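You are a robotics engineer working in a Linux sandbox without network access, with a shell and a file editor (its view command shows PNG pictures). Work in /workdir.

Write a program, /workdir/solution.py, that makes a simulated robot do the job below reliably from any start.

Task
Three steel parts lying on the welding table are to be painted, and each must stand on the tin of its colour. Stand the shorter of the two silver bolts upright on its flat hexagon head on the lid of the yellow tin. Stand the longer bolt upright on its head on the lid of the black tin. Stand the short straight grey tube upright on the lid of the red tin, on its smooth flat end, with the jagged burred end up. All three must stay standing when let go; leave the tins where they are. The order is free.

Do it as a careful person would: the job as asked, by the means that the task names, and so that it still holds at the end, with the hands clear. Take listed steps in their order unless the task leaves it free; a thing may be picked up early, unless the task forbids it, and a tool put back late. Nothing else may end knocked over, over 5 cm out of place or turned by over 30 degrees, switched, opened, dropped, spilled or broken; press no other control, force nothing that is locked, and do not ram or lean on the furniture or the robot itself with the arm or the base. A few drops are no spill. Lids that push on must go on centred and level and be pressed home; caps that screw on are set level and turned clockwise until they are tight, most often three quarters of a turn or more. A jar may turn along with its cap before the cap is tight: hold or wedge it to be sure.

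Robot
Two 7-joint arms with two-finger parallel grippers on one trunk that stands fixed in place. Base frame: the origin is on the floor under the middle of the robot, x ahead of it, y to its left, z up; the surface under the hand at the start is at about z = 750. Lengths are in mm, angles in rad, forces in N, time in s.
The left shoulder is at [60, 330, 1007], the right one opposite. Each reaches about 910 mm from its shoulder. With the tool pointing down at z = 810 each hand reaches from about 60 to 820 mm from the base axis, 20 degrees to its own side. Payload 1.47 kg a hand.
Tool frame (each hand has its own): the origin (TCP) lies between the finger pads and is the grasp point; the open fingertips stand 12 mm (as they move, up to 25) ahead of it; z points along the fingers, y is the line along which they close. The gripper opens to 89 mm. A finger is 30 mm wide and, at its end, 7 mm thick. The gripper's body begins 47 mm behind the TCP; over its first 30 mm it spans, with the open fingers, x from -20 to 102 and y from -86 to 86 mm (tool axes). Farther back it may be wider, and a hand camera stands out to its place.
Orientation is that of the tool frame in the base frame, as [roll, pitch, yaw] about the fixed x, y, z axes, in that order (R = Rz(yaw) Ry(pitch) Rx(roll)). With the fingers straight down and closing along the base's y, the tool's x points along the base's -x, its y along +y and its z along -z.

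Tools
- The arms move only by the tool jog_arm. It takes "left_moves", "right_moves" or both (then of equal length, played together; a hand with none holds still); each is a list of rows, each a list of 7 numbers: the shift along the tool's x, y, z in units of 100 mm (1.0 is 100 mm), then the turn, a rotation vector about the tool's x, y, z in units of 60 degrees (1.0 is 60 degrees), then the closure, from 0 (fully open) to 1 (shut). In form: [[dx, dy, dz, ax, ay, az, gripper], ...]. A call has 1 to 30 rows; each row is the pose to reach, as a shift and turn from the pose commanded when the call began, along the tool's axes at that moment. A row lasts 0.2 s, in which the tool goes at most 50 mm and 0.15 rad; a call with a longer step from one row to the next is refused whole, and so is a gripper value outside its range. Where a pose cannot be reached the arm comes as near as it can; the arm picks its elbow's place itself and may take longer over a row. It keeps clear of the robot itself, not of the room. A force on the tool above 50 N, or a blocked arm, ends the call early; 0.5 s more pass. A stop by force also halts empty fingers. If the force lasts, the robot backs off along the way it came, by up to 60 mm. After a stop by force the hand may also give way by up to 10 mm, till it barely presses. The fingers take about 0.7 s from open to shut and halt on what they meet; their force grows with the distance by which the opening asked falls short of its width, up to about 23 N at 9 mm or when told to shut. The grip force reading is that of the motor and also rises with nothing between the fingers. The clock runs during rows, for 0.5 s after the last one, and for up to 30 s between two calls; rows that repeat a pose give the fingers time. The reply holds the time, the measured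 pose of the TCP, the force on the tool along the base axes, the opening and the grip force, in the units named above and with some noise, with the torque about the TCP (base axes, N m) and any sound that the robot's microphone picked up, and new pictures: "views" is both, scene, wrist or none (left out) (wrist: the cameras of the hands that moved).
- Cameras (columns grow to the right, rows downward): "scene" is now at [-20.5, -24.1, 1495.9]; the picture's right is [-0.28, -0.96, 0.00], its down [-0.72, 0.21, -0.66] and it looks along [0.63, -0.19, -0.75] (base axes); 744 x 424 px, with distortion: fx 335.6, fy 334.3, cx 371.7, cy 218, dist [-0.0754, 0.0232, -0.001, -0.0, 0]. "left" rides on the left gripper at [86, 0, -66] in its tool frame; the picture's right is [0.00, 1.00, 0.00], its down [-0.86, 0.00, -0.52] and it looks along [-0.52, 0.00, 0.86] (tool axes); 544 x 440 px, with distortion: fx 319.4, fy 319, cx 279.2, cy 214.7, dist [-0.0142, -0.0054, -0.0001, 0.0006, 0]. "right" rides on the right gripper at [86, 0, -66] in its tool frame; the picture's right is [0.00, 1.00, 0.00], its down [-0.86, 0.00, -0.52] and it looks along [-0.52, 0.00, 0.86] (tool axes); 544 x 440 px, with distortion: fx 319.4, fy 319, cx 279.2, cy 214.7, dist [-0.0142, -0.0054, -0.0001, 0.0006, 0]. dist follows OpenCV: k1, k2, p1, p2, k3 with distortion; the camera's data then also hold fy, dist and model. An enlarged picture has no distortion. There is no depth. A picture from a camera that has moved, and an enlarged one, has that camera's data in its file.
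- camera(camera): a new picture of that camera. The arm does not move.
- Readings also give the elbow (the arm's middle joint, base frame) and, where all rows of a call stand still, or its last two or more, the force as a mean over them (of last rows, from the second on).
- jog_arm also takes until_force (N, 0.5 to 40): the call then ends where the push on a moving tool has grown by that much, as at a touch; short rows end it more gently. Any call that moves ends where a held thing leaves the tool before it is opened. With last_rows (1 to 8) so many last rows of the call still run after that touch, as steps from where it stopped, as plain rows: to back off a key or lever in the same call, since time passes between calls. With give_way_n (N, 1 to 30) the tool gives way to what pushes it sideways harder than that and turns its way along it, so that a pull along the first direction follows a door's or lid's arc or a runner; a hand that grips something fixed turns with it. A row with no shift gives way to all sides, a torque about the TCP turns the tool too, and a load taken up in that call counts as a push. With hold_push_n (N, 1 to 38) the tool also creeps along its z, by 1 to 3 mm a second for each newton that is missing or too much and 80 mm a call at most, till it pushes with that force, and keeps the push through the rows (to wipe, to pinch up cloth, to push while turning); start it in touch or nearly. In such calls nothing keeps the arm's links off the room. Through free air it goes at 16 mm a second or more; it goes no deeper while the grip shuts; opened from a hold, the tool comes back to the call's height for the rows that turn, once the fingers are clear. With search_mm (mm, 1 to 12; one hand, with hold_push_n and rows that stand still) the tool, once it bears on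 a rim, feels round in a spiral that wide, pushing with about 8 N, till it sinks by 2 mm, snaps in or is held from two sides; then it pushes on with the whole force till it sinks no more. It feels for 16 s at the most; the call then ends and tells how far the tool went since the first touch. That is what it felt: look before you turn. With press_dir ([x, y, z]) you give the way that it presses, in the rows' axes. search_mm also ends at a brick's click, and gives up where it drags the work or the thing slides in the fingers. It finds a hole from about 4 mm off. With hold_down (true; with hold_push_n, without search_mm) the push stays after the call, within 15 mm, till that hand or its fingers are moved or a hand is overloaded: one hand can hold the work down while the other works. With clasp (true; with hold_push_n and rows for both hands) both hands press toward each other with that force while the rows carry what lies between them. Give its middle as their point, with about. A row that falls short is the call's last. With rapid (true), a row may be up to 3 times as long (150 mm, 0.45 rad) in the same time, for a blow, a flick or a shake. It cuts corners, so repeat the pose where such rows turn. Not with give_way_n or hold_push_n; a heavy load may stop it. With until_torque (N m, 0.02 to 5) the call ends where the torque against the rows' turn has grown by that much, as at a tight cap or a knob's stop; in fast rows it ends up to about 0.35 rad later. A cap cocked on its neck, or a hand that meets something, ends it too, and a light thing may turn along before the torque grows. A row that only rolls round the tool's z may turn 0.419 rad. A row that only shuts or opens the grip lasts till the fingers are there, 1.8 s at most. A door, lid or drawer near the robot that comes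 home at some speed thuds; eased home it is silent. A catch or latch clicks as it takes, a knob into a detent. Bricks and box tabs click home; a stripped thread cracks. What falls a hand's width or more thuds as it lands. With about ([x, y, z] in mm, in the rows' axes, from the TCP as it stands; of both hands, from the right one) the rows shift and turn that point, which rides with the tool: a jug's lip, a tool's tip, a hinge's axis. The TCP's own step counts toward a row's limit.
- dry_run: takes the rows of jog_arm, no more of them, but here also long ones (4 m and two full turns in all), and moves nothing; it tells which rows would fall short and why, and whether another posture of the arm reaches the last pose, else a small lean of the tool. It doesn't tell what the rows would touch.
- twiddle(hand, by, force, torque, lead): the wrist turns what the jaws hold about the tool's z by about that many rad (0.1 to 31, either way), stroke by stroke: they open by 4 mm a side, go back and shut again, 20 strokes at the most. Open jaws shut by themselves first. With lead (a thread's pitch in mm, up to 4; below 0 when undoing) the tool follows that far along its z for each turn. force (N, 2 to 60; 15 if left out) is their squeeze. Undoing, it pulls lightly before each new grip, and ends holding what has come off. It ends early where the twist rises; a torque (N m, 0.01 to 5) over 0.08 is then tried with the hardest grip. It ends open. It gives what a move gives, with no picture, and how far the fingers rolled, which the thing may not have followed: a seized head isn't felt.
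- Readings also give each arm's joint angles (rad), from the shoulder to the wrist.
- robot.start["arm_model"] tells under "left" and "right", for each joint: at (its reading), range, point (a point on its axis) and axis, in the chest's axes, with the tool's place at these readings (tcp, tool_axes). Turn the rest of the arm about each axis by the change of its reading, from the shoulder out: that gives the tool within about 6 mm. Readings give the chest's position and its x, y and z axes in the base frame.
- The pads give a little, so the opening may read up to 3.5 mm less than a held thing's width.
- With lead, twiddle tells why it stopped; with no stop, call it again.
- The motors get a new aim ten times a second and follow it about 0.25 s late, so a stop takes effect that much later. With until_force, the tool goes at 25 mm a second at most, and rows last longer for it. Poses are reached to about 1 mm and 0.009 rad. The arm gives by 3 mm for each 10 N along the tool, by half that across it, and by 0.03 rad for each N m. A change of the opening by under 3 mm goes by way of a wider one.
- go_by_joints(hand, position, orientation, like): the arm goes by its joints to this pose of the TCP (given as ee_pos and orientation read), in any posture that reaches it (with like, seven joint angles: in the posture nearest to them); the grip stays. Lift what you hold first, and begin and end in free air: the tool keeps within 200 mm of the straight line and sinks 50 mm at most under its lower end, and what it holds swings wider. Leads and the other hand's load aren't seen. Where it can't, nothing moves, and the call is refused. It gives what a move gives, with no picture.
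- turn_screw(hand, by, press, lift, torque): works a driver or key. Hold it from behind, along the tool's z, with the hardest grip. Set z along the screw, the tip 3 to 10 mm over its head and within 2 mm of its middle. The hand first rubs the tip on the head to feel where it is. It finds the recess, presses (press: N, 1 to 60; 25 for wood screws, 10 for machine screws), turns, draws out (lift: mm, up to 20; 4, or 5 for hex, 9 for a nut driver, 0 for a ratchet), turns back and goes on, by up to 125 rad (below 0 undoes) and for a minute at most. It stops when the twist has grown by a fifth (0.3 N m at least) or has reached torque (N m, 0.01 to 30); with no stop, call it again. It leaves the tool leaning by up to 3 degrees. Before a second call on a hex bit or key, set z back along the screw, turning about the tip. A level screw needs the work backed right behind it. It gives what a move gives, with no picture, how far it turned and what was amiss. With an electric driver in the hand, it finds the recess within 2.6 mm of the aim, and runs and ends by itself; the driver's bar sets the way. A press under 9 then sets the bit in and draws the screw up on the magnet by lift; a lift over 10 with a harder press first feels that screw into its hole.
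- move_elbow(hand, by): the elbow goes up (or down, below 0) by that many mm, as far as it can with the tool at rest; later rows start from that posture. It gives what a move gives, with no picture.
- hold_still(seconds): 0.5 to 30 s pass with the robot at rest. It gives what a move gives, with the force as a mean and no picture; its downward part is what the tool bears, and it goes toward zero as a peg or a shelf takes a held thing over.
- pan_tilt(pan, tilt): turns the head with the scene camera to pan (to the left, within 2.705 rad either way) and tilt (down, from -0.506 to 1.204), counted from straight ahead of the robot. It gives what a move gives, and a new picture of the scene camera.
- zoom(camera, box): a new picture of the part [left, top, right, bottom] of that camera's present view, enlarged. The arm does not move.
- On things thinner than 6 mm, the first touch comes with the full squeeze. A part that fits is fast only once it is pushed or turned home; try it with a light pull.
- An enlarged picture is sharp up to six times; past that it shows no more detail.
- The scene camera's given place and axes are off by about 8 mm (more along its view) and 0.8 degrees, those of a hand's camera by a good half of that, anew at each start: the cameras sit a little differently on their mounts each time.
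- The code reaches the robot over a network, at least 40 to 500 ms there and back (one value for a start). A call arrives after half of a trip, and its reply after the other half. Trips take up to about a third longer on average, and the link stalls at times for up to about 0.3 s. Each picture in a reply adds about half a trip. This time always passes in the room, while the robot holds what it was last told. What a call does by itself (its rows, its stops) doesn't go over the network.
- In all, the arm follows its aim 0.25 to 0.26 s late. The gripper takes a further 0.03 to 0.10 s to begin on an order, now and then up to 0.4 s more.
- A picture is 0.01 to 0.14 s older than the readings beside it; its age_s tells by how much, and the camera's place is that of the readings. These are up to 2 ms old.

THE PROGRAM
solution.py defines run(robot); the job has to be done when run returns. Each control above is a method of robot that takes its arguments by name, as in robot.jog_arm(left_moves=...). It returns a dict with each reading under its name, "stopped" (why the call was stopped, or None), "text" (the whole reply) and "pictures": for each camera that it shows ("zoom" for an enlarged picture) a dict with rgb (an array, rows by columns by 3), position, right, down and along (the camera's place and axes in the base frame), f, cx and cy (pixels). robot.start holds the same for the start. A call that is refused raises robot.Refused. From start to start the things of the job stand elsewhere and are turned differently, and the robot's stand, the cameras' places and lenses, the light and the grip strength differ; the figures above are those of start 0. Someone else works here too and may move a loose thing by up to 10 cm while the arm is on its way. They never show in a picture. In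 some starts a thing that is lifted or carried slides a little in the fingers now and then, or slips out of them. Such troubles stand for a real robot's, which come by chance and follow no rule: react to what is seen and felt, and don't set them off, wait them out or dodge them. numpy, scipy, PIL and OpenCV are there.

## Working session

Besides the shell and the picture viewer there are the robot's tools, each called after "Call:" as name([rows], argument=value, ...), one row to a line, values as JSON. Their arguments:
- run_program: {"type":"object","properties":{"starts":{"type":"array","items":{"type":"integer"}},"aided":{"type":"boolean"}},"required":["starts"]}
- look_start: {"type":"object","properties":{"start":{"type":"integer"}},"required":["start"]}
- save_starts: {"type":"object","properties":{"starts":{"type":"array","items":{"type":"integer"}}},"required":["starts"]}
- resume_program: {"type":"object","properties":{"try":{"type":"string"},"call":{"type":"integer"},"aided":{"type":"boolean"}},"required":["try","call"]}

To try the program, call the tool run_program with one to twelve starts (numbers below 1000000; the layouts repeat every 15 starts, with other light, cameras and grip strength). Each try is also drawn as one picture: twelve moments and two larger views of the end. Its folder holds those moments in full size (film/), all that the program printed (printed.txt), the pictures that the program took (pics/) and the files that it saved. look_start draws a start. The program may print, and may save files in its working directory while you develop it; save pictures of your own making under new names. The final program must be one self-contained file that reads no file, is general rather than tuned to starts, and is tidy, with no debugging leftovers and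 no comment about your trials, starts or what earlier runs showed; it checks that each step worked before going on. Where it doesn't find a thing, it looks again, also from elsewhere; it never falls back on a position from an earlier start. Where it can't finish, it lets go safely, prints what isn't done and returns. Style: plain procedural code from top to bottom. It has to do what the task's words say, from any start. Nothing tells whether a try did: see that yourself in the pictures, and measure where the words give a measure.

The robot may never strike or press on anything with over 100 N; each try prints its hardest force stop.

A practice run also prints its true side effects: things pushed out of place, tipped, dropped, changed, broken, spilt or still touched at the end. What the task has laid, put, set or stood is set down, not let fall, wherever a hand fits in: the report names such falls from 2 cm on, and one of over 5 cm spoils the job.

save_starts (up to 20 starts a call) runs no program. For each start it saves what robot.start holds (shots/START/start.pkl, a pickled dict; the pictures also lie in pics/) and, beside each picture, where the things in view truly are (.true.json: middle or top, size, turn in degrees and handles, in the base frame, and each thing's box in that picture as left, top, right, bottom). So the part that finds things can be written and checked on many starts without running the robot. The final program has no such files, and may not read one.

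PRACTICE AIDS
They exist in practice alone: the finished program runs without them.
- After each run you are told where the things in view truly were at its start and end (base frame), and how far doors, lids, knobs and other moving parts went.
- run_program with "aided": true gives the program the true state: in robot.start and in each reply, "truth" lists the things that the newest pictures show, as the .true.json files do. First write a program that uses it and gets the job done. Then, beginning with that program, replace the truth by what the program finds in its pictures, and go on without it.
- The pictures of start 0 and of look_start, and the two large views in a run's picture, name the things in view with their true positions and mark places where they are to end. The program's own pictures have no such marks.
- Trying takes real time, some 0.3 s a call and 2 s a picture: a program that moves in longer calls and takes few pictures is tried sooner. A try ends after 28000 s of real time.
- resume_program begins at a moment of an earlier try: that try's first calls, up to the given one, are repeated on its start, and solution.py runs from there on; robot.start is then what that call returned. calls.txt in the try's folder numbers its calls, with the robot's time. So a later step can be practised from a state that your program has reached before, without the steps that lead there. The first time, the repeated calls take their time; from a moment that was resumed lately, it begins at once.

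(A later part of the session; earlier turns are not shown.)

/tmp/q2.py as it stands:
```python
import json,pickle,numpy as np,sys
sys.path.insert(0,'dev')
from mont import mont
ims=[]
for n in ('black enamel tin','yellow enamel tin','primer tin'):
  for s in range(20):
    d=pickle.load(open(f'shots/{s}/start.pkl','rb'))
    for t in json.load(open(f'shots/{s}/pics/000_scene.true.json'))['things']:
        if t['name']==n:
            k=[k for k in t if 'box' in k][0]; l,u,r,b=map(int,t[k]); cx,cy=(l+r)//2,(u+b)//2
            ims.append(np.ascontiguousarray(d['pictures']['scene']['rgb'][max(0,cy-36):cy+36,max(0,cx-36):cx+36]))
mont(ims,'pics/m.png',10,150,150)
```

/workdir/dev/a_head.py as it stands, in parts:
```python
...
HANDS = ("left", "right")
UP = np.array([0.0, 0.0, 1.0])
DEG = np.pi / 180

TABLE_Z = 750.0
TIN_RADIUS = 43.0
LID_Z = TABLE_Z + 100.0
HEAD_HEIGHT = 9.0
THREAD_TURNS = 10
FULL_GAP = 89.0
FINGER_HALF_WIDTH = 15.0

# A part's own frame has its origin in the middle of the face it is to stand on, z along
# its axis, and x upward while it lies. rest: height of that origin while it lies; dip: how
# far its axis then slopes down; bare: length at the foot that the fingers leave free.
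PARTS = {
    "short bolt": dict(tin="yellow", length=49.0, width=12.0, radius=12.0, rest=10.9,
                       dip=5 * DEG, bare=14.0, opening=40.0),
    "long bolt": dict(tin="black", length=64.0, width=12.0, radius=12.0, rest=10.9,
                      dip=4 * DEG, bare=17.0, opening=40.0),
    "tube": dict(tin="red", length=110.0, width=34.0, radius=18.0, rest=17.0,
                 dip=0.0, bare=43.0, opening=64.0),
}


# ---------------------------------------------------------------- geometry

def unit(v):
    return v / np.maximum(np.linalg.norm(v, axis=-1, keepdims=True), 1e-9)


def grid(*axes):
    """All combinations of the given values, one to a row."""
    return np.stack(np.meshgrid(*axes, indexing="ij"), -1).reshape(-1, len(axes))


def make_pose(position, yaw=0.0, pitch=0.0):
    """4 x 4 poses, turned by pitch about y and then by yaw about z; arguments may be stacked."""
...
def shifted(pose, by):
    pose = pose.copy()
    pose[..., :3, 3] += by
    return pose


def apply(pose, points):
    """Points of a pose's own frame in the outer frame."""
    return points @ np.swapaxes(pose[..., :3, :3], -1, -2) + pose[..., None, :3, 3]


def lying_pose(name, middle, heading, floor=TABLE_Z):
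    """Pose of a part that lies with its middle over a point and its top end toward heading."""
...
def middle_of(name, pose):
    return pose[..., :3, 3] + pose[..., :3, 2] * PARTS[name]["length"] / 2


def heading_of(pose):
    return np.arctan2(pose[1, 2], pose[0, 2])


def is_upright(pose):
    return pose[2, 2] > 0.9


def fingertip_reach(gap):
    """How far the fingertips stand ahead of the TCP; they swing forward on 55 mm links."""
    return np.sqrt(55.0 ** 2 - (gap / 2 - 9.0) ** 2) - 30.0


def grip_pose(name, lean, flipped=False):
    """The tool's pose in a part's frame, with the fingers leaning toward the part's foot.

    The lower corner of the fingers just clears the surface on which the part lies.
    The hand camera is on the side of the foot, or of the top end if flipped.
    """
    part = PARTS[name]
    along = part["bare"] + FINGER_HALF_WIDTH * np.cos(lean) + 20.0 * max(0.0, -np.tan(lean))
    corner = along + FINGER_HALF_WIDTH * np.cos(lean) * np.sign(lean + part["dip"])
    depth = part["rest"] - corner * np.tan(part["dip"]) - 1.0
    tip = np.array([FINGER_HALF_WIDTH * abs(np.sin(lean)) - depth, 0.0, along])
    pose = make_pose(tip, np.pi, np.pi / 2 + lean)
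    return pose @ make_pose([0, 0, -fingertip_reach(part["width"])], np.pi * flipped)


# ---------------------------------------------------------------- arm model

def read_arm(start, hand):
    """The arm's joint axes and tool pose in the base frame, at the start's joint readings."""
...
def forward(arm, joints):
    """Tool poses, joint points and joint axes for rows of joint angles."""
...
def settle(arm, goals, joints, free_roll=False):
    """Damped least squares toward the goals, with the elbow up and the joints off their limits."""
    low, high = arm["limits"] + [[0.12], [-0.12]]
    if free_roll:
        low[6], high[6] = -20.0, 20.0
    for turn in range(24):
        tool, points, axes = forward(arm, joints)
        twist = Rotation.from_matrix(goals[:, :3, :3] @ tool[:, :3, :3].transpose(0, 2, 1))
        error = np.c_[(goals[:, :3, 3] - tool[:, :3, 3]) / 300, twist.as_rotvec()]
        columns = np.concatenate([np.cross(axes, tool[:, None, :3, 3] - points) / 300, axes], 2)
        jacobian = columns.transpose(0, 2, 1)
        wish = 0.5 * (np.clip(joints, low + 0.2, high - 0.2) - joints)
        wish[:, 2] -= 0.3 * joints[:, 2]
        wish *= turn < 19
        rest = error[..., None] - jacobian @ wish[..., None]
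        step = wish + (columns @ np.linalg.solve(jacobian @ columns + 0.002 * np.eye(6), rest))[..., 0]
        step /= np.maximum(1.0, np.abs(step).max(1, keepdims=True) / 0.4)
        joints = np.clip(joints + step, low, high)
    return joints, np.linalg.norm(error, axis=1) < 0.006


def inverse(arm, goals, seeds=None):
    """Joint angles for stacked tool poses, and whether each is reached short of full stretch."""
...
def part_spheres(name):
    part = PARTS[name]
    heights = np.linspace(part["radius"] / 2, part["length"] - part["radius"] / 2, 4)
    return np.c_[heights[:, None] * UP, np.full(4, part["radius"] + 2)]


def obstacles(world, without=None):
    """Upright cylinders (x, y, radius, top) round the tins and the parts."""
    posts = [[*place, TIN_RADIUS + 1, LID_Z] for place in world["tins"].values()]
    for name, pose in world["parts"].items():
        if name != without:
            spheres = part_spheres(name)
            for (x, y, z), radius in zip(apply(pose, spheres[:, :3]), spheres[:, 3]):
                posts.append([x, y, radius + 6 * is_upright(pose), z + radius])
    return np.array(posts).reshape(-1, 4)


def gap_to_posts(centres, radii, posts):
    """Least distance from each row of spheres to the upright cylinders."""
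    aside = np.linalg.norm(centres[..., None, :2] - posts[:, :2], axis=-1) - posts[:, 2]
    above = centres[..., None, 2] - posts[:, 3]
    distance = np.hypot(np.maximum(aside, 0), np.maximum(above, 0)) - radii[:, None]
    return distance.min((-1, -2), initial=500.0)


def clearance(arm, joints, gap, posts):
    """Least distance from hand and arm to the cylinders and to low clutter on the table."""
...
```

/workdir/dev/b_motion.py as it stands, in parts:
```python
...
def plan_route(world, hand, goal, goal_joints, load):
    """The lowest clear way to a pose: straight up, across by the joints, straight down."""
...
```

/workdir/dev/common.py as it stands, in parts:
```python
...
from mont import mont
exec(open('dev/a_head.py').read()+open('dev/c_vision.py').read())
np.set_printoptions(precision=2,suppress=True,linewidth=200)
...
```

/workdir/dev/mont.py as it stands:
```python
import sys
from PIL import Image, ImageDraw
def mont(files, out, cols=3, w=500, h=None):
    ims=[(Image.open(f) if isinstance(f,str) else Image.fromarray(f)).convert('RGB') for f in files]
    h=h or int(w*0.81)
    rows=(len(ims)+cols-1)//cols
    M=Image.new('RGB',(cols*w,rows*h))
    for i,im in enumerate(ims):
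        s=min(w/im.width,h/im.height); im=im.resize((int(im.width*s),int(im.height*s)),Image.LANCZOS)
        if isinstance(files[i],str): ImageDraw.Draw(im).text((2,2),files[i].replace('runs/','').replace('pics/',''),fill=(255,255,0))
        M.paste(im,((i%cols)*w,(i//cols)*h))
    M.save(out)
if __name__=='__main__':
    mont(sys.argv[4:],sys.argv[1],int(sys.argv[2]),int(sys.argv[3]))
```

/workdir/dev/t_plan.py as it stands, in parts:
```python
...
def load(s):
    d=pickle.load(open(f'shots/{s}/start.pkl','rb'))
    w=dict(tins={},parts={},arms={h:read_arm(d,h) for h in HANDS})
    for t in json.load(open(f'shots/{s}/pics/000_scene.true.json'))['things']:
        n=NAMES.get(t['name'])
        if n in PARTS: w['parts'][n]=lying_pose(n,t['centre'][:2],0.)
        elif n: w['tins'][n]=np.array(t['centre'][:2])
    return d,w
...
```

View /workdir/pics/m.png

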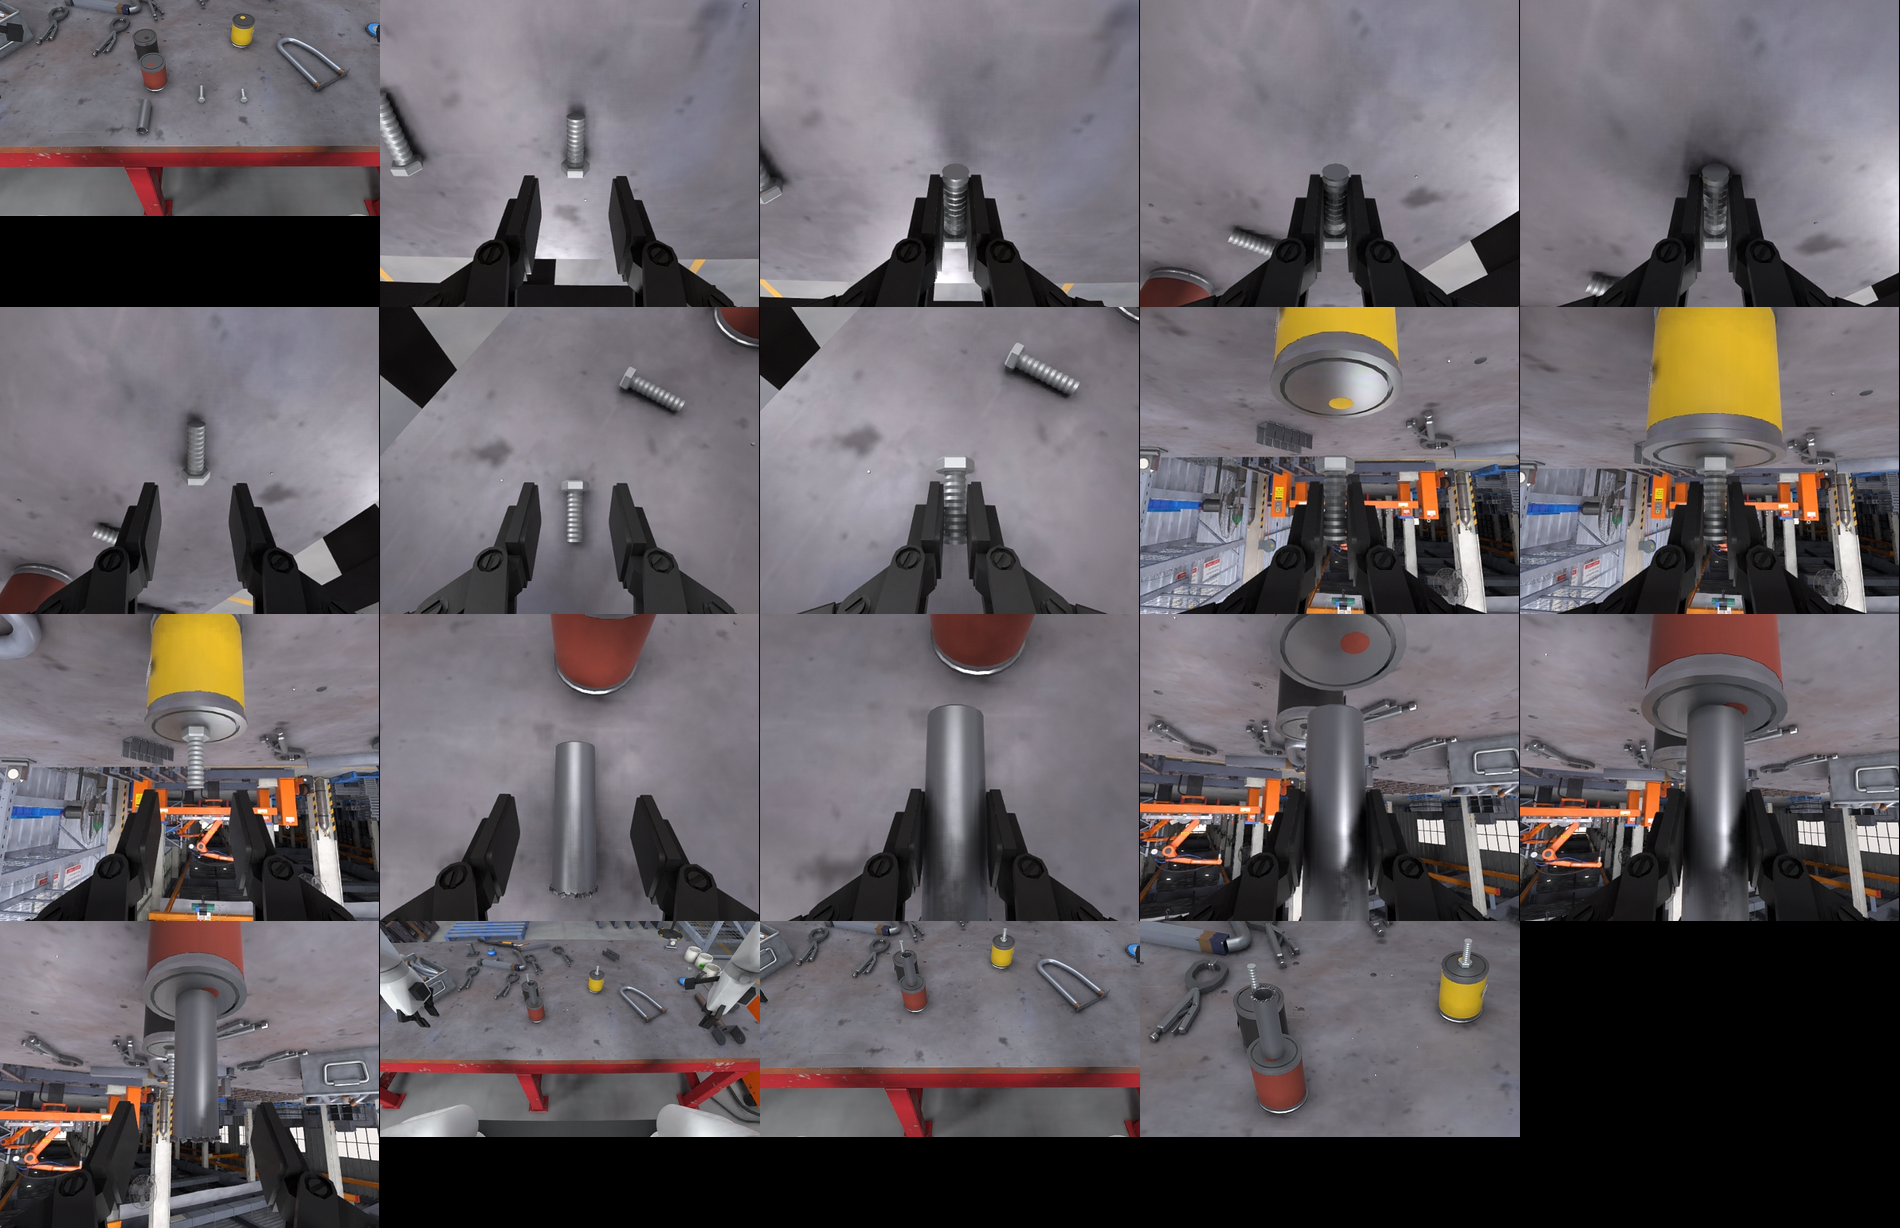

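```bash
cd /workdir; python3 -c "
import json;J=json.load(open('shots/1/pics/000_scene.true.json'));print(J.keys());print([t['name'] for t in J['things']]);print(J['things'][0])"
```

```text
dict_keys(['time_s', 'things'])
['40 mm hex bolt', 'yellow enamel tin', '55 mm hex bolt', 'black enamel tin', 'tube stub', 'primer tin', 'tube handle']
{'name': '40 mm hex bolt', 'centre': [454.0, -140.0, 759.0], 'size': [24.0, 21.0, 49.0], 'yaw': -90.0, 'tilt': 95, 'foot_top_z': [747.0, 771.0], 'box': [451, 293, 461, 314]}
```

```bash
cd /workdir; sed -i "s/if t\['name'\]==n:/if t['name']==n and 'box' in t:/" /tmp/q2.py; python3 /tmp/q2.py
```

```text
(no output)
```

View /workdir/pics/m.png

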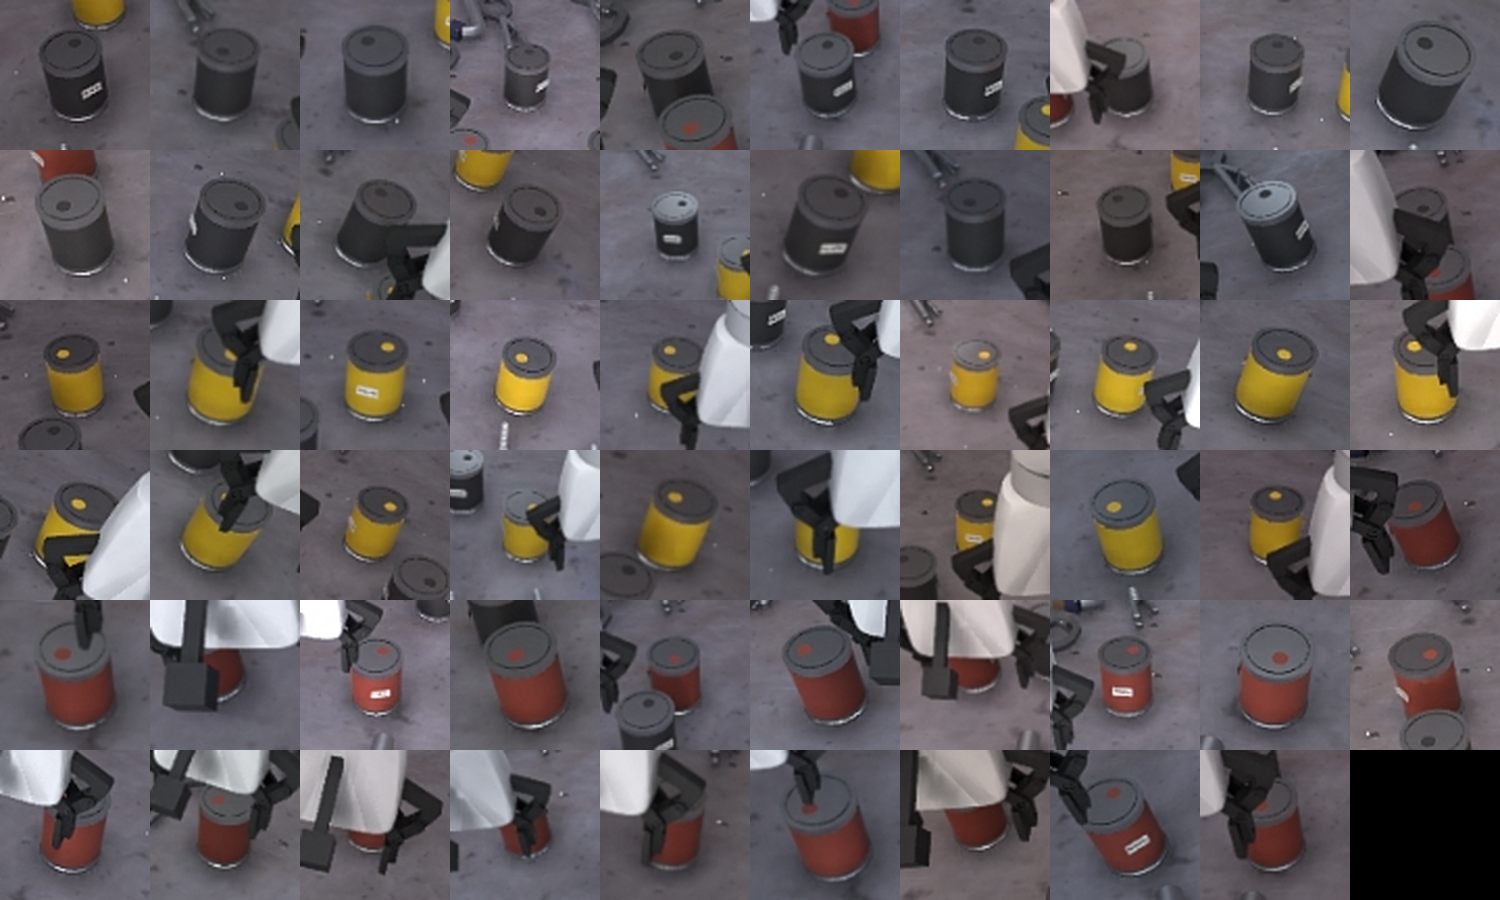

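```bash
cd /workdir; mkdir -p old; cp dev/*.py old/; python3 - <<'E'
s=open('dev/a_head.py').read()
a=s.index('TABLE_Z = 750.0'); b=s.index('# ---------------------------------------------------------------- geometry')
s=s[:a]+'''TABLE_Z = 750.0
TIN_RADIUS = 43.0
TIN_HEIGHT = 100.0
LID_Z = TABLE_Z + TIN_HEIGHT
HEAD_HEIGHT = 9.0
THREAD_TURNS = 10
FULL_GAP = 89.0
FINGER_HALF_WIDTH = 15.0

TINS = ("yellow tin", "black tin", "red tin")

# A thing's own frame has its origin in the middle of the face it is to stand on, z along
# its axis, and x upward while it lies. rest: height of that origin while it lies; dip: how
# far its axis then slopes down; holds: places along the axis where it can be gripped, each
# with its width there, the first being the one for standing it up.
PARTS = {
    "short bolt": dict(tin="yellow tin", length=49.0, radius=12.0, rest=10.9, dip=5 * DEG,
                       holds=[(35.5, 14.0), (4.5, 22.5)]),
    "long bolt": dict(tin="black tin", length=64.0, radius=12.0, rest=10.9, dip=4 * DEG,
                      holds=[(38.5, 14.0), (4.5, 22.5), (56.0, 14.0)]),
    "tube": dict(tin="red tin", length=110.0, radius=18.0, rest=17.0, dip=0.0,
                 holds=[(62.0, 34.0), (20.0, 34.0), (88.0, 34.0)]),
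}

# Qualities of an outline's fit at which a thing is worth a closer look, and is taken as seen.
LIKELY, SURE = 0.27, 0.42
ATTEMPTS_PER_PART = 24


'''+s[b:]
s=s.replace('''    return pose[..., :3, 3] + pose[..., :3, 2] * PARTS[name]["length"] / 2
''','''    length = TIN_HEIGHT if name in TINS else PARTS[name]["length"]
    return pose[:3, 3] + pose[:3, 2] * length / 2
''')
s=s.replace('''def fingertip_reach(gap):''','''def floor_of(pose):
    return LID_Z if pose[2, 3] > LID_Z - 20 else TABLE_Z


def mismatch(name, pose, other):
    """How far apart two poses of a thing put its foot or its middle."""
    return np.linalg.norm([pose[:3, 3] - other[:3, 3], middle_of(name, pose) - middle_of(name, other)], axis=1).max()


def fingertip_reach(gap):''')
a=s.index('def grip_pose('); b=s.index('# ---------------------------------------------------------------- arm model')
s=s[:a]+'''def side_grip(name, hold, lean, room, flipped=False):
    """A grip across a part: the tool's pose in the part's frame, the width held and the opening.

    The fingers lean toward the part's foot, and their lower corner just clears the surface on
    which it lies. The hand camera is on the side of the foot, or of the top end if flipped.
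    """
    place, width = hold
    depth = PARTS[name]["rest"] - (place + 5) * np.tan(PARTS[name]["dip"])
    tip = [FINGER_HALF_WIDTH * abs(np.sin(lean)) - depth, 0.0, place - FINGER_HALF_WIDTH * np.sin(lean)]
    pose = make_pose(tip, np.pi, np.pi / 2 + lean) @ make_pose([0, 0, -fingertip_reach(width)], np.pi * flipped)
    return dict(pose=pose, width=width, opening=width + room)


def end_grip(name, lean, flipped):
    """Like side_grip, but on the two ends of a bolt, with the fingers leaning to one side of it."""
    length = PARTS[name]["length"]
    depth = PARTS[name]["rest"] - (length + 7) * np.tan(PARTS[name]["dip"])
    tip = [FINGER_HALF_WIDTH * abs(np.sin(lean)) - depth, -FINGER_HALF_WIDTH * np.sin(lean), length / 2]
    roll = np.pi / 2 + np.pi * flipped
    pose = make_pose(tip, np.pi + lean, np.pi / 2) @ make_pose([0, 0, -fingertip_reach(length)], roll)
    return dict(pose=pose, width=length, opening=length + 14)


'''+s[b:]
s=s.replace('''        jacobian = columns.transpose(0, 2, 1)
''','''        jacobian = columns.transpose(0, 2, 1)
        columns = columns * np.where((low < joints) & (joints < high), 1.0, 0.02)[..., None]
''')
a=s.index('def obstacles('); b=s.index('def gap_to_posts')
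s=s[:a]+'''def obstacles(world, without=None):
    """Upright cylinders (x, y, radius, top) round the robot's shoulders and neck, the tins and the parts."""
    shoulders = np.array([arm["points"][0] for arm in world["arms"].values()])
    posts = [[x, y, 100.0, z + 80] for x, y, z in shoulders] + [[-60.0, 0.0, 60.0, 1600.0]]
    for name, pose in world["poses"].items():
        if name in TINS and name != without:
            posts.append([*pose[:2, 3], TIN_RADIUS, LID_Z])
        elif name != without:
            spheres = part_spheres(name)
            for (x, y, z), radius in zip(apply(pose, spheres[:, :3]), spheres[:, 3]):
                posts.append([x, y, radius + 12 * is_upright(pose), z + radius])
    return np.array(posts)


'''+s[b:]
open('dev/a_head.py','w').write(s)
E
cat > dev/d_plan.py <<'E'


# ---------------------------------------------------------------- planning

def rate_poses(world, hand, tools, gap, posts):
    """Joint angles for stacked tool poses, and a cost that is infinite where a pose won't do."""
    arm = world["arms"][hand]
    joints, reached = inverse(arm, tools)
    room = clearance(arm, joints, gap, posts)
    points = forward(arm, joints)[1]
    stretch = np.linalg.norm(points[:, 5] - points[:, 0], axis=1)
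    across = -tools[:, 1, 3] * np.sign(points[:, 0, 1])
    spare = np.minimum(joints - arm["limits"][0], arm["limits"][1] - joints).min(1)
    cost = (np.maximum(0, 35 - room) ** 2 / 100 + np.maximum(0, stretch - 615) / 10
            + np.maximum(0, across - 150) / 50 + 5 * np.maximum(0, 0.45 - spare)
            + 8 * np.maximum(0, 0.35 - np.abs(joints[:, 5])))
    for failed in world["shunned"][hand]:
        unlike = np.linalg.norm((tools - failed) / [1, 1, 1, 150], axis=(1, 2))
        cost += 6 * np.exp(-unlike ** 2)
    return joints, np.where(reached & (room > 0), cost, np.inf)


def rate_targets(world, name, hand, grip, targets):
    """Like rate_poses, for poses of a part that the hand holds with the given grip."""
    posts = obstacles(world, without=name)
    middle = middle_of(name, targets[0])
    beneath = (np.linalg.norm(posts[:, :2] - middle[:2], axis=1) < posts[:, 2]) & (posts[:, 3] < middle[2])
    posts[beneath, 3] -= 25
    return rate_poses(world, hand, targets @ grip["pose"], grip["opening"], posts)


def best_way(world, name, hand, grip, pose, before=None):
    """How best to hold a part in a pose, from any side if it stands; before: the joint angles till then."""
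    poses = make_pose(pose[:3, 3], np.arange(0, 360, 8) * DEG) if is_upright(pose) else pose[None]
    joints, cost = rate_targets(world, name, hand, grip, poses)
    if before is not None:
        cost += 0.4 * np.linalg.norm(joints - before, axis=1)
    best = np.argmin(cost)
    return dict(pose=poses[best], joints=joints[best], cost=cost[best])


def lid_pose(world, name):
    return shifted(world["poses"][PARTS[name]["tin"]], TIN_HEIGHT * UP)


def direct_plans(world, name):
    """Plans with each hand and grip that can stand the part on its tin, whether or not it can be taken so."""
    plans = []
    for hand, lean in itertools.product(HANDS, (32, 38, 44, 50)):
        grip = side_grip(name, PARTS[name]["holds"][0], lean * DEG, room=26.0)
        take = best_way(world, name, hand, grip, world["poses"][name])
        put = best_way(world, name, hand, grip, lid_pose(world, name))
        put["cost"] += abs(lean - 44) / 12
        if np.isfinite(put["cost"]):
            plans.append(dict(hand=hand, grip=grip, take=take, put=put, cost=take["cost"] + put["cost"]))
    return plans


def free_spots(world, name):
    """Places to lay a part down: where it is, and among the places where the parts were first seen."""
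    first = world["first places"]
    starts = np.array([first[part] for part in PARTS if part in first])
    hull = cv2.convexHull(np.float32(list(first.values())))
    spots = [spot for spot in np.vstack(starts[:, None] + grid([0, -60, 60], [0, -60, 60]))
             if cv2.pointPolygonTest(hull, spot.tolist(), True) > -45]
    spots = np.array([middle_of(name, world["poses"][name])[:2]] + spots)
    posts = obstacles(world, without=name)
    room = (np.linalg.norm(spots[:, None] - posts[:, :2], axis=2) - posts[:, 2]).min(1)
    return spots[room >= min(PARTS[name]["length"] / 2 + 15, room.max())]


def layover_plans(world, name, direct):
    """Plans that lay the part down anew, so that one of the direct plans can take it from there."""
    pose = world["poses"][name]
    headings = np.arange(0, 360, 20) * DEG
    spots = free_spots(world, name)
    targets = lying_pose(name, np.repeat(spots, len(headings), 0), np.tile(headings, len(spots)))
    easiest = sorted(direct, key=lambda plan: plan["put"]["cost"])[:3]
    onward = np.min([2 * rate_targets(world, name, plan["hand"], plan["grip"], targets)[1] + plan["put"]["cost"]
                     for plan in easiest], 0)
    onward += np.linalg.norm((targets - pose) / [2, 2, 2, 100], axis=(1, 2))
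    order = np.argsort(onward)[:60]

    grips = [side_grip(name, hold, lean * DEG, 14.0, flipped) for hold, lean, flipped
             in itertools.product(PARTS[name]["holds"], (0, -20, 20, -36, 36, -50, 50), (False, True))]
    if name != "tube" and not is_upright(pose):
        grips += [end_grip(name, lean * DEG, flipped)
                  for lean, flipped in itertools.product((-22, 22, -38, 38), (False, True))]
    plans = []
    for hand, (rank, grip) in itertools.product(HANDS, enumerate(grips)):
        take = best_way(world, name, hand, grip, pose)
        plans.append(dict(hand=hand, grip=grip, take=take, cost=take["cost"] + min(rank / 5, 4)))
    plans = sorted(plans, key=lambda plan: plan["cost"])[:12]
    for plan in plans:
        joints, cost = rate_targets(world, name, plan["hand"], plan["grip"], targets[order])
        cost += onward[order] + 0.4 * np.linalg.norm(joints - plan["take"]["joints"], axis=1)
        best = np.argmin(cost)
        plan["put"] = dict(pose=targets[order[best]], joints=joints[best])
        plan["cost"] += cost[best]
    return plans


def plan_move(world, name):
    """How to move a part: straight to its tin if there is room, else to a better pose on the table."""
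    direct = direct_plans(world, name)
    if not direct:
        return None
    best = min(direct, key=lambda plan: plan["cost"])
    if best["cost"] > min(plan["put"]["cost"] for plan in direct) + 3 + 2 * min(world["attempts"][name], 3):
        layover = min(layover_plans(world, name, direct), key=lambda plan: plan["cost"])
        if np.isfinite(layover["cost"]):
            return layover
    best["put"] = best_way(world, name, best["hand"], best["grip"], lid_pose(world, name), best["take"]["joints"])
    return best if np.isfinite(best["cost"]) else None
E
cat > dev/t_plan.py <<'E'
import sys,json,pickle,time
exec(open('dev/a_head.py').read()+open('dev/b_motion.py').read()+open('dev/d_plan.py').read())
def say(*a): pass
NAMES={'40 mm hex bolt':'short bolt','55 mm hex bolt':'long bolt','tube stub':'tube','black enamel tin':'black tin','yellow enamel tin':'yellow tin','primer tin':'red tin'}
np.set_printoptions(precision=2,suppress=True,linewidth=200)
def load(s):
    d=pickle.load(open(f'shots/{s}/start.pkl','rb'))
    w=dict(poses={},arms={h:read_arm(d,h) for h in HANDS},shunned={h:[] for h in HANDS},attempts={n:0 for n in PARTS})
    for t in json.load(open(f'shots/{s}/pics/000_scene.true.json'))['things']:
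        n=NAMES.get(t['name'])
        if n in PARTS: w['poses'][n]=lying_pose(n,t['centre'][:2],np.pi*(n=='tube'))
        elif n: w['poses'][n]=make_pose([*t['centre'][:2],750])
    w['first places']={n:middle_of(n,p)[:2] for n,p in w['poses'].items()}
    return w
def route(w,n,p):
    h=p['hand']; g=p['grip']; arm=w['arms'][h]
    a=shifted(p['take']['pose']@g['pose'],30*UP); b=shifted(p['put']['pose']@g['pose'],35*UP)
    q,ok=inverse(arm,np.stack([a,b]),np.stack([p['take']['joints'],p['put']['joints']]))
    w['reply']={h+'_orientation':Rotation.from_matrix(a[:3,:3]).as_euler('xyz'),h+'_ee_pos':a[:3,3],h+'_joint angles':q[0],h+'_finger_gap':g['width']}
    load=part_spheres(n); load[:,:3]=apply(np.linalg.inv(g['pose']),load[:,:3])
    old=w['poses'].pop(n); r=plan_route(w,h,b,q[1],load); w['poses'][n]=old
    if r is None: return 'NO ROUTE'
    T=forward(arm,r[1])[0][:,:3,3]
    return 'ok%s lvl %s zmax %d edge %d'%(ok.all(),r[0][:,2,3].round(),T[:,2].max(),T[:,0].min()-w['first places']['tube'][0]+120)
if __name__=='__main__':
  for s in map(int,sys.argv[1:]):
    w=load(s)
    for n in sorted(PARTS,key=lambda n:-w['poses'][PARTS[n]['tin']][0,3]):
        for k in range(3):
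            t0=time.time(); p=plan_move(w,n); w['attempts'][n]+=1
            if p is None: print(s,n,'NONE'); break
            up=is_upright(p['put']['pose']); g=p['grip']
            print(s,n[:5].ljust(5),p['hand'][0],'STAND' if up else 'lay  ','lean %3d w%d'%(np.degrees(np.arcsin(-g['pose'][2,2])),g['width']),'c %.1f/%.1f'%(p['take']['cost'],p['cost']),'dq',np.round(p['put']['joints']-p['take']['joints'],1)[4:],'q',p['put']['joints'].round(1)[[2,4,5,6]],
               'dir %d'%np.degrees(heading_of(p['put']['pose']@g['pose'])) if up else 'to %s %d'%((middle_of(n,p['put']['pose'])-middle_of(n,w['poses'][n]))[:2].round(),np.degrees(heading_of(p['put']['pose']))),route(w,n,p),'%.0fs'%(time.time()-t0))
            w['poses'][n]=p['put']['pose']
            if up: break
E
export OMP_NUM_THREADS=1; (python3 dev/t_plan.py 0 1 2 3 4 5 6 7 > /tmp/a.txt 2>&1 & python3 dev/t_plan.py 8 9 10 11 12 13 14 > /tmp/b.txt 2>&1; wait); cat /tmp/a.txt /tmp/b.txt; python3 -c "
exec(open('dev/t_plan.py').read().split('if __name')[0]); print(load(0)['arms']['left']['points'])"
```

```text
0 short r lay   lean   0 w14 c 0.0/1.0 dq [ 0.1 -0.1  0.6] q [0.  0.1 0.8 0.9] to [0. 0.] -40 okTrue lvl [830. 830.] zmax 830 edge 218 2s
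0 short r STAND lean  44 w14 c 0.0/0.0 dq [ 0.3 -1.1  4.5] q [0.  0.8 0.5 2. ] dir 44 okTrue lvl [958. 958.] zmax 958 edge 224 0s
0 tube  l STAND lean  31 w34 c 1.4/2.4 dq [ 0.2  0.2 -3.4] q [-0.  -1.8  0.4 -1.1] dir 12 okTrue lvl [959. 959.] zmax 989 edge 108 0s
0 long  l lay   lean   0 w14 c 0.3/1.4 dq [ 0.1 -0.2  0.7] q [ 0.   0.1  0.7 -1.9] to [-60.   0.] 40 okTrue lvl [830. 830.] zmax 830 edge 162 2s
0 long  l STAND lean  44 w14 c 0.0/0.0 dq [-1.6 -0.3  1.1] q [-0.  -0.9  1.1 -1.3] dir 35 okTrue lvl [983. 983.] zmax 983 edge 168 0s
1 long  r STAND lean  38 w14 c 0.5/1.0 dq [-1.4 -1.1  1. ] q [-0.  -1.1  0.6 -1.7] dir -12 okTrue lvl [984. 984.] zmax 983 edge 231 0s
1 short r STAND lean  31 w14 c 1.3/2.3 dq [-1.1  0.1  1.9] q [-0.  -1.   1.5 -1. ] dir -68 okTrue lvl [959. 959.] zmax 959 edge 227 0s
1 tube  r STAND lean  44 w34 c 0.6/1.3 dq [ 2.3 -0.  -0.7] q [0.  1.  0.7 1.5] dir 92 okTrue lvl [983. 983.] zmax 982 edge 106 0s
2 short r lay   lean   0 w14 c 0.0/1.0 dq [ 0.1 -0.1  0.6] q [0.  0.1 0.8 0.9] to [0. 0.] -40 okTrue lvl [830. 830.] zmax 830 edge 218 2s
2 short r STAND lean  44 w14 c 0.0/0.0 dq [-1.4 -1.1  0.6] q [-0.  -0.9  0.5 -1.9] dir -12 okTrue lvl [958. 958.] zmax 958 edge 224 0s
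2 long  r lay   lean   0 w14 c 0.0/0.9 dq [ 0.  -0.1  0.6] q [ 0.   0.1  0.8 -2. ] to [  0. -60.] -40 okTrue lvl [830. 830.] zmax 830 edge 222 2s
2 long  r STAND lean  44 w14 c 0.0/0.0 dq [-1.5 -0.4  1. ] q [-0.  -0.9  1.2 -1.4] dir -36 okTrue lvl [983. 983.] zmax 983 edge 228 0s
2 tube  l STAND lean  31 w34 c 1.4/2.4 dq [-0.   0.2 -3.1] q [ 0.  -2.1  0.4 -0.8] dir 19 okTrue lvl [959. 959.] zmax 972 edge 108 0s
3 long  l lay   lean -20 w14 c 0.0/2.0 dq [0.1 0.5 1.4] q [-0.  -0.3  1.  -0.8] to [-60.   0.] 80 okTrue lvl [909. 909.] zmax 909 edge 157 2s
3 long  l STAND lean  44 w14 c 0.0/0.0 dq [-2.  -0.4  0.2] q [-0.  -0.7  0.4 -2.2] dir 3 okTrue lvl [958. 958.] zmax 958 edge 159 0s
3 short r lay   lean   0 w14 c 0.0/1.0 dq [ 0.1 -0.1  0.6] q [0.  0.1 0.7 0.9] to [0. 0.] -40 okTrue lvl [830. 830.] zmax 830 edge 218 2s
3 short r STAND lean  44 w14 c 0.0/0.0 dq [-1.3 -0.3  1.5] q [-0.  -0.8  1.4 -1.1] dir -60 okTrue lvl [958. 958.] zmax 958 edge 222 0s
3 tube  r STAND lean  44 w34 c 0.0/0.1 dq [ 2.4  0.1 -0.6] q [0.  1.  0.7 1.6] dir 84 okTrue lvl [1008. 1008.] zmax 1007 edge 106 0s
4 short r lay   lean   0 w14 c 0.0/1.3 dq [ 0.1 -0.1  1. ] q [0.  0.1 0.8 1.3] to [0. 0.] -59 okTrue lvl [830. 830.] zmax 830 edge 215 2s
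4 short r STAND lean  44 w14 c 0.0/0.0 dq [-1.3 -1.1  0. ] q [-0.  -0.6  0.4 -2.4] dir -4 okTrue lvl [983. 983.] zmax 983 edge 218 0s
4 long  r lay   lean   0 w14 c 0.0/2.0 dq [-0.1 -0.2 -1.6] q [-0.  -0.1  0.8 -1.1] to [-60.   0.] 100 okTrue lvl [830. 830.] zmax 830 edge 155 2s
4 long  l STAND lean  44 w14 c 0.0/0.0 dq [-0.6  0.2  3.8] q [0.  1.  0.9 1.5] dir -60 okTrue lvl [933. 933.] zmax 942 edge 154 0s
4 tube  l STAND lean  44 w34 c 0.5/0.5 dq [ 3.4  0.6 -1.5] q [0.  1.  1.  1.2] dir -76 okTrue lvl [983. 983.] zmax 986 edge 106 0s
5 short r lay   lean   0 w14 c 0.0/1.0 dq [ 0.1 -0.1  0.6] q [0.  0.1 0.8 0.9] to [0. 0.] -40 okTrue lvl [830. 830.] zmax 830 edge 218 2s
5 short r STAND lean  44 w14 c 0.0/0.0 dq [-1.5 -0.6  1.1] q [-0.  -0.9  1.  -1.5] dir -44 okTrue lvl [983. 983.] zmax 983 edge 224 0s
5 tube  r STAND lean  44 w34 c 0.6/0.6 dq [ 1.9 -0.3  0.2] q [0.  0.6 0.4 2.3] dir 52 okTrue lvl [983. 983.] zmax 982 edge 106 0s
5 long  r lay   lean   0 w14 c 0.0/1.1 dq [ 0.  -0.2  0.5] q [ 0.   0.1  0.8 -2.1] to [ -8. -80.] -40 okTrue lvl [830. 830.] zmax 830 edge 214 2s
5 long  r STAND lean  44 w14 c 0.0/0.0 dq [-1.7 -1.1  0.8] q [-0.  -1.1  0.5 -1.6] dir 12 okTrue lvl [958. 958.] zmax 958 edge 220 0s
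6 long  l lay   lean   0 w14 c 0.0/1.5 dq [-0.1 -0.1 -0.9] q [-0.  -0.   0.9 -0.3] to [-60.   0.] -59 okTrue lvl [830. 830.] zmax 830 edge 160 2s
6 long  r STAND lean  44 w14 c 0.0/0.0 dq [-1.7 -0.7  0.4] q [-0.  -0.8  0.4 -2. ] dir -4 okTrue lvl [1008. 1008.] zmax 1008 edge 164 0s
6 short l lay   lean -20 w14 c 0.8/2.4 dq [-0.1  0.1  0.8] q [-0.  -0.3  0.9 -1.4] to [-60.  60.] 40 okTrue lvl [834. 834.] zmax 834 edge 156 2s
6 short l STAND lean  44 w14 c 0.0/0.0 dq [-1.8 -0.9  0.5] q [-0.  -1.   0.6 -1.8] dir -4 okTrue lvl [983. 983.] zmax 983 edge 164 0s
6 tube  l STAND lean  44 w34 c 0.2/0.2 dq [ 3.2  0.6 -1.5] q [0.  1.  1.  1.2] dir -60 okTrue lvl [983. 983.] zmax 983 edge 106 0s
7 short r lay   lean   0 w14 c 0.0/1.0 dq [ 0.1 -0.1  0.6] q [0.  0.1 0.8 0.9] to [0. 0.] -40 okTrue lvl [830. 830.] zmax 830 edge 218 2s
7 short r STAND lean  44 w14 c 0.0/0.0 dq [-1.3 -1.2  0.4] q [-0.  -0.7  0.4 -2.2] dir -4 okTrue lvl [958. 958.] zmax 958 edge 224 0s
7 long  r lay   lean   0 w14 c 0.0/0.9 dq [ 0.  -0.1  0.6] q [ 0.   0.1  0.8 -2. ] to [  0. -60.] -40 okTrue lvl [830. 830.] zmax 830 edge 222 2s
7 long  r STAND lean  44 w14 c 0.0/0.0 dq [-1.6 -1.1  0.6] q [-0.  -1.   0.4 -1.8] dir 12 okTrue lvl [958. 958.] zmax 958 edge 228 0s
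7 tube  l STAND lean  38 w34 c 0.5/1.0 dq [ 0.5  0.1 -3.7] q [-0.  -1.8  0.4 -1.1] dir 19 okTrue lvl [958. 958.] zmax 970 edge 107 0s
8 long  l lay   lean   0 w14 c 0.0/1.0 dq [-0.  -0.1 -0.3] q [0.  0.  0.9 0.3] to [-60.   0.] -19 okTrue lvl [830. 830.] zmax 830 edge 164 2s
8 long  r STAND lean  44 w14 c 0.0/0.0 dq [-1.4 -0.8  1. ] q [-0.  -0.9  0.9 -1.6] dir -27 okTrue lvl [983. 983.] zmax 983 edge 170 0s
8 tube  l STAND lean  44 w34 c 0.2/0.2 dq [ 3.2  0.  -0.9] q [0.  1.  0.5 1.7] dir -44 okTrue lvl [958. 958.] zmax 975 edge 106 0s
8 short r STAND lean  31 w14 c 1.5/2.5 dq [-1.5 -1.   1.8] q [-0.  -1.5  0.7 -1.1] dir -28 okTrue lvl [934. 934.] zmax 941 edge 227 0s
9 short l lay   lean -20 w14 c 1.2/5.2 dq [ 0.8 -0.1  3.8] q [0.  0.5 0.5 1.8] to [-52.  80.] -100 okTrue lvl [909. 909.] zmax 909 edge 155 2s
9 short r STAND lean  44 w14 c 0.3/0.3 dq [-2.8 -0.3  0.9] q [-0.  -1.   0.4 -1.8] dir -12 okTrue lvl [958. 958.] zmax 958 edge 153 0s
9 long  r lay   lean -20 w14 c 0.0/2.0 dq [0.2 0.5 1.3] q [-0.  -0.3  0.9 -0.7] to [-60.   0.] -80 okTrue lvl [834. 834.] zmax 834 edge 157 2s
9 long  r STAND lean  44 w14 c 0.0/0.0 dq [-2.3  0.4  1.6] q [-0.  -0.8  1.2 -0.9] dir -60 okTrue lvl [983. 983.] zmax 983 edge 145 0s
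9 tube  r STAND lean  44 w34 c 0.6/0.6 dq [ 2.1  0.4 -1. ] q [0.  0.9 1.1 1.2] dir 116 okTrue lvl [1008. 1008.] zmax 1007 edge 106 0s
10 tube  r STAND lean  44 w34 c 0.6/0.6 dq [ 2.  -0.3 -0.1] q [0.  0.8 0.5 2.1] dir 52 okTrue lvl [983. 983.] zmax 982 edge 106 0s
10 short r STAND lean  38 w14 c 1.3/1.8 dq [-1.4 -0.7  1.7] q [-0.  -1.2  0.9 -1.1] dir -36 okTrue lvl [959. 959.] zmax 958 edge 227 0s
10 long  r lay   lean   0 w14 c 0.0/0.8 dq [ 0.  -0.1  0.4] q [ 0.   0.1  0.6 -2.1] to [-60.   0.] -19 okTrue lvl [830. 830.] zmax 830 edge 164 2s
10 long  r STAND lean  44 w14 c 0.0/0.0 dq [-1.5 -0.3  1.4] q [-0.  -0.9  1.2 -1.2] dir -36 okTrue lvl [983. 983.] zmax 983 edge 170 0s
11 short r STAND lean  38 w14 c 1.3/1.8 dq [-1.6 -1.4  1.3] q [-0.  -1.3  0.4 -1.5] dir -12 okTrue lvl [934. 934.] zmax 934 edge 227 0s
11 long  l STAND lean  31 w14 c 0.8/1.8 dq [-1.4 -0.5  1.5] q [-0.  -1.1  1.1 -1.2] dir 35 okTrue lvl [959. 959.] zmax 959 edge 230 0s
11 tube  r STAND lean  44 w34 c 1.6/2.1 dq [ 2.1 -0.  -0.4] q [0.  0.9 0.7 1.7] dir 84 okTrue lvl [983. 983.] zmax 982 edge 106 0s
12 long  r STAND lean  44 w14 c 0.2/0.2 dq [-1.4 -0.9  1.1] q [-0.  -1.   0.9 -1.5] dir -27 okTrue lvl [983. 983.] zmax 983 edge 231 0s
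12 tube  l lay   lean -20 w34 c 0.0/1.5 dq [ 0.3 -0.1  0.5] q [-0.   0.5  0.7  0.7] to [ 60. -60.] -140 okTrue lvl [833. 833.] zmax 833 edge 116 2s
12 tube  l STAND lean  44 w34 c 0.1/0.1 dq [ 2.3  0.  -1.4] q [0.  1.1 0.9 1.2] dir -60 okTrue lvl [983. 983.] zmax 982 edge 169 0s
12 short l STAND lean  31 w14 c 0.1/1.1 dq [-1.5 -0.3  1.4] q [-0.  -1.1  1.2 -1.1] dir 28 okTrue lvl [959. 959.] zmax 959 edge 227 0s
13 short r lay   lean   0 w14 c 1.2/2.9 dq [ 0.2 -0.2  1. ] q [ 0.   0.2  0.5 -1.8] to [-60.  60.] -59 okTrue lvl [830. 830.] zmax 830 edge 155 2s
13 short r STAND lean  44 w14 c 0.0/0.0 dq [-1.9 -0.4  1.1] q [-0.  -1.   0.7 -1.5] dir -27 okTrue lvl [1008. 1008.] zmax 1008 edge 158 0s
13 tube  r STAND lean  44 w34 c 0.0/0.0 dq [ 2.2 -0.3 -0.2] q [0.  0.8 0.4 2.1] dir 52 okTrue lvl [983. 983.] zmax 982 edge 106 0s
13 long  r STAND lean  31 w14 c 0.8/1.8 dq [-1.1  0.1  1.8] q [-0.  -0.9  1.7 -0.9] dir -84 okTrue lvl [959. 959.] zmax 959 edge 230 0s
14 long  l lay   lean   0 w14 c 0.0/1.2 dq [ 0.1 -0.2  0.7] q [ 0.   0.1  0.7 -1.9] to [-60.   0.] 40 okTrue lvl [830. 830.] zmax 831 edge 162 2s
14 long  l STAND lean  44 w14 c 0.0/0.2 dq [-1.3 -1.1 -0. ] q [-0.  -0.5  0.3 -2.4] dir -12 okTrue lvl [983. 983.] zmax 983 edge 168 0s
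14 tube  l STAND lean  31 w34 c 1.4/2.4 dq [ 0.1  0.2 -3.3] q [-0.  -1.9  0.4 -1. ] dir 12 okTrue lvl [959. 959.] zmax 983 edge 108 0s
14 short l lay   lean -20 w14 c 0.0/1.6 dq [-0.1  0.1  0.8] q [-0.  -0.4  0.8 -1.4] to [-60.  60.] 40 okTrue lvl [834. 834.] zmax 834 edge 156 2s
14 short l STAND lean  44 w14 c 0.0/0.0 dq [-1.7 -0.5  0.7] q [-0.  -0.9  0.9 -1.6] dir 12 okTrue lvl [983. 983.] zmax 983 edge 164 0s
[[  60.07  330.09 1007.2 ]
 [  60.07  330.09 1007.2 ]
 [ -15.82  389.1  1284.  ]
 [  30.07  369.89 1300.7 ]
 [ 349.65  229.13 1337.3 ]
 [ 349.65  229.13 1337.3 ]
 [ 418.64  197.32 1240.3 ]]
```

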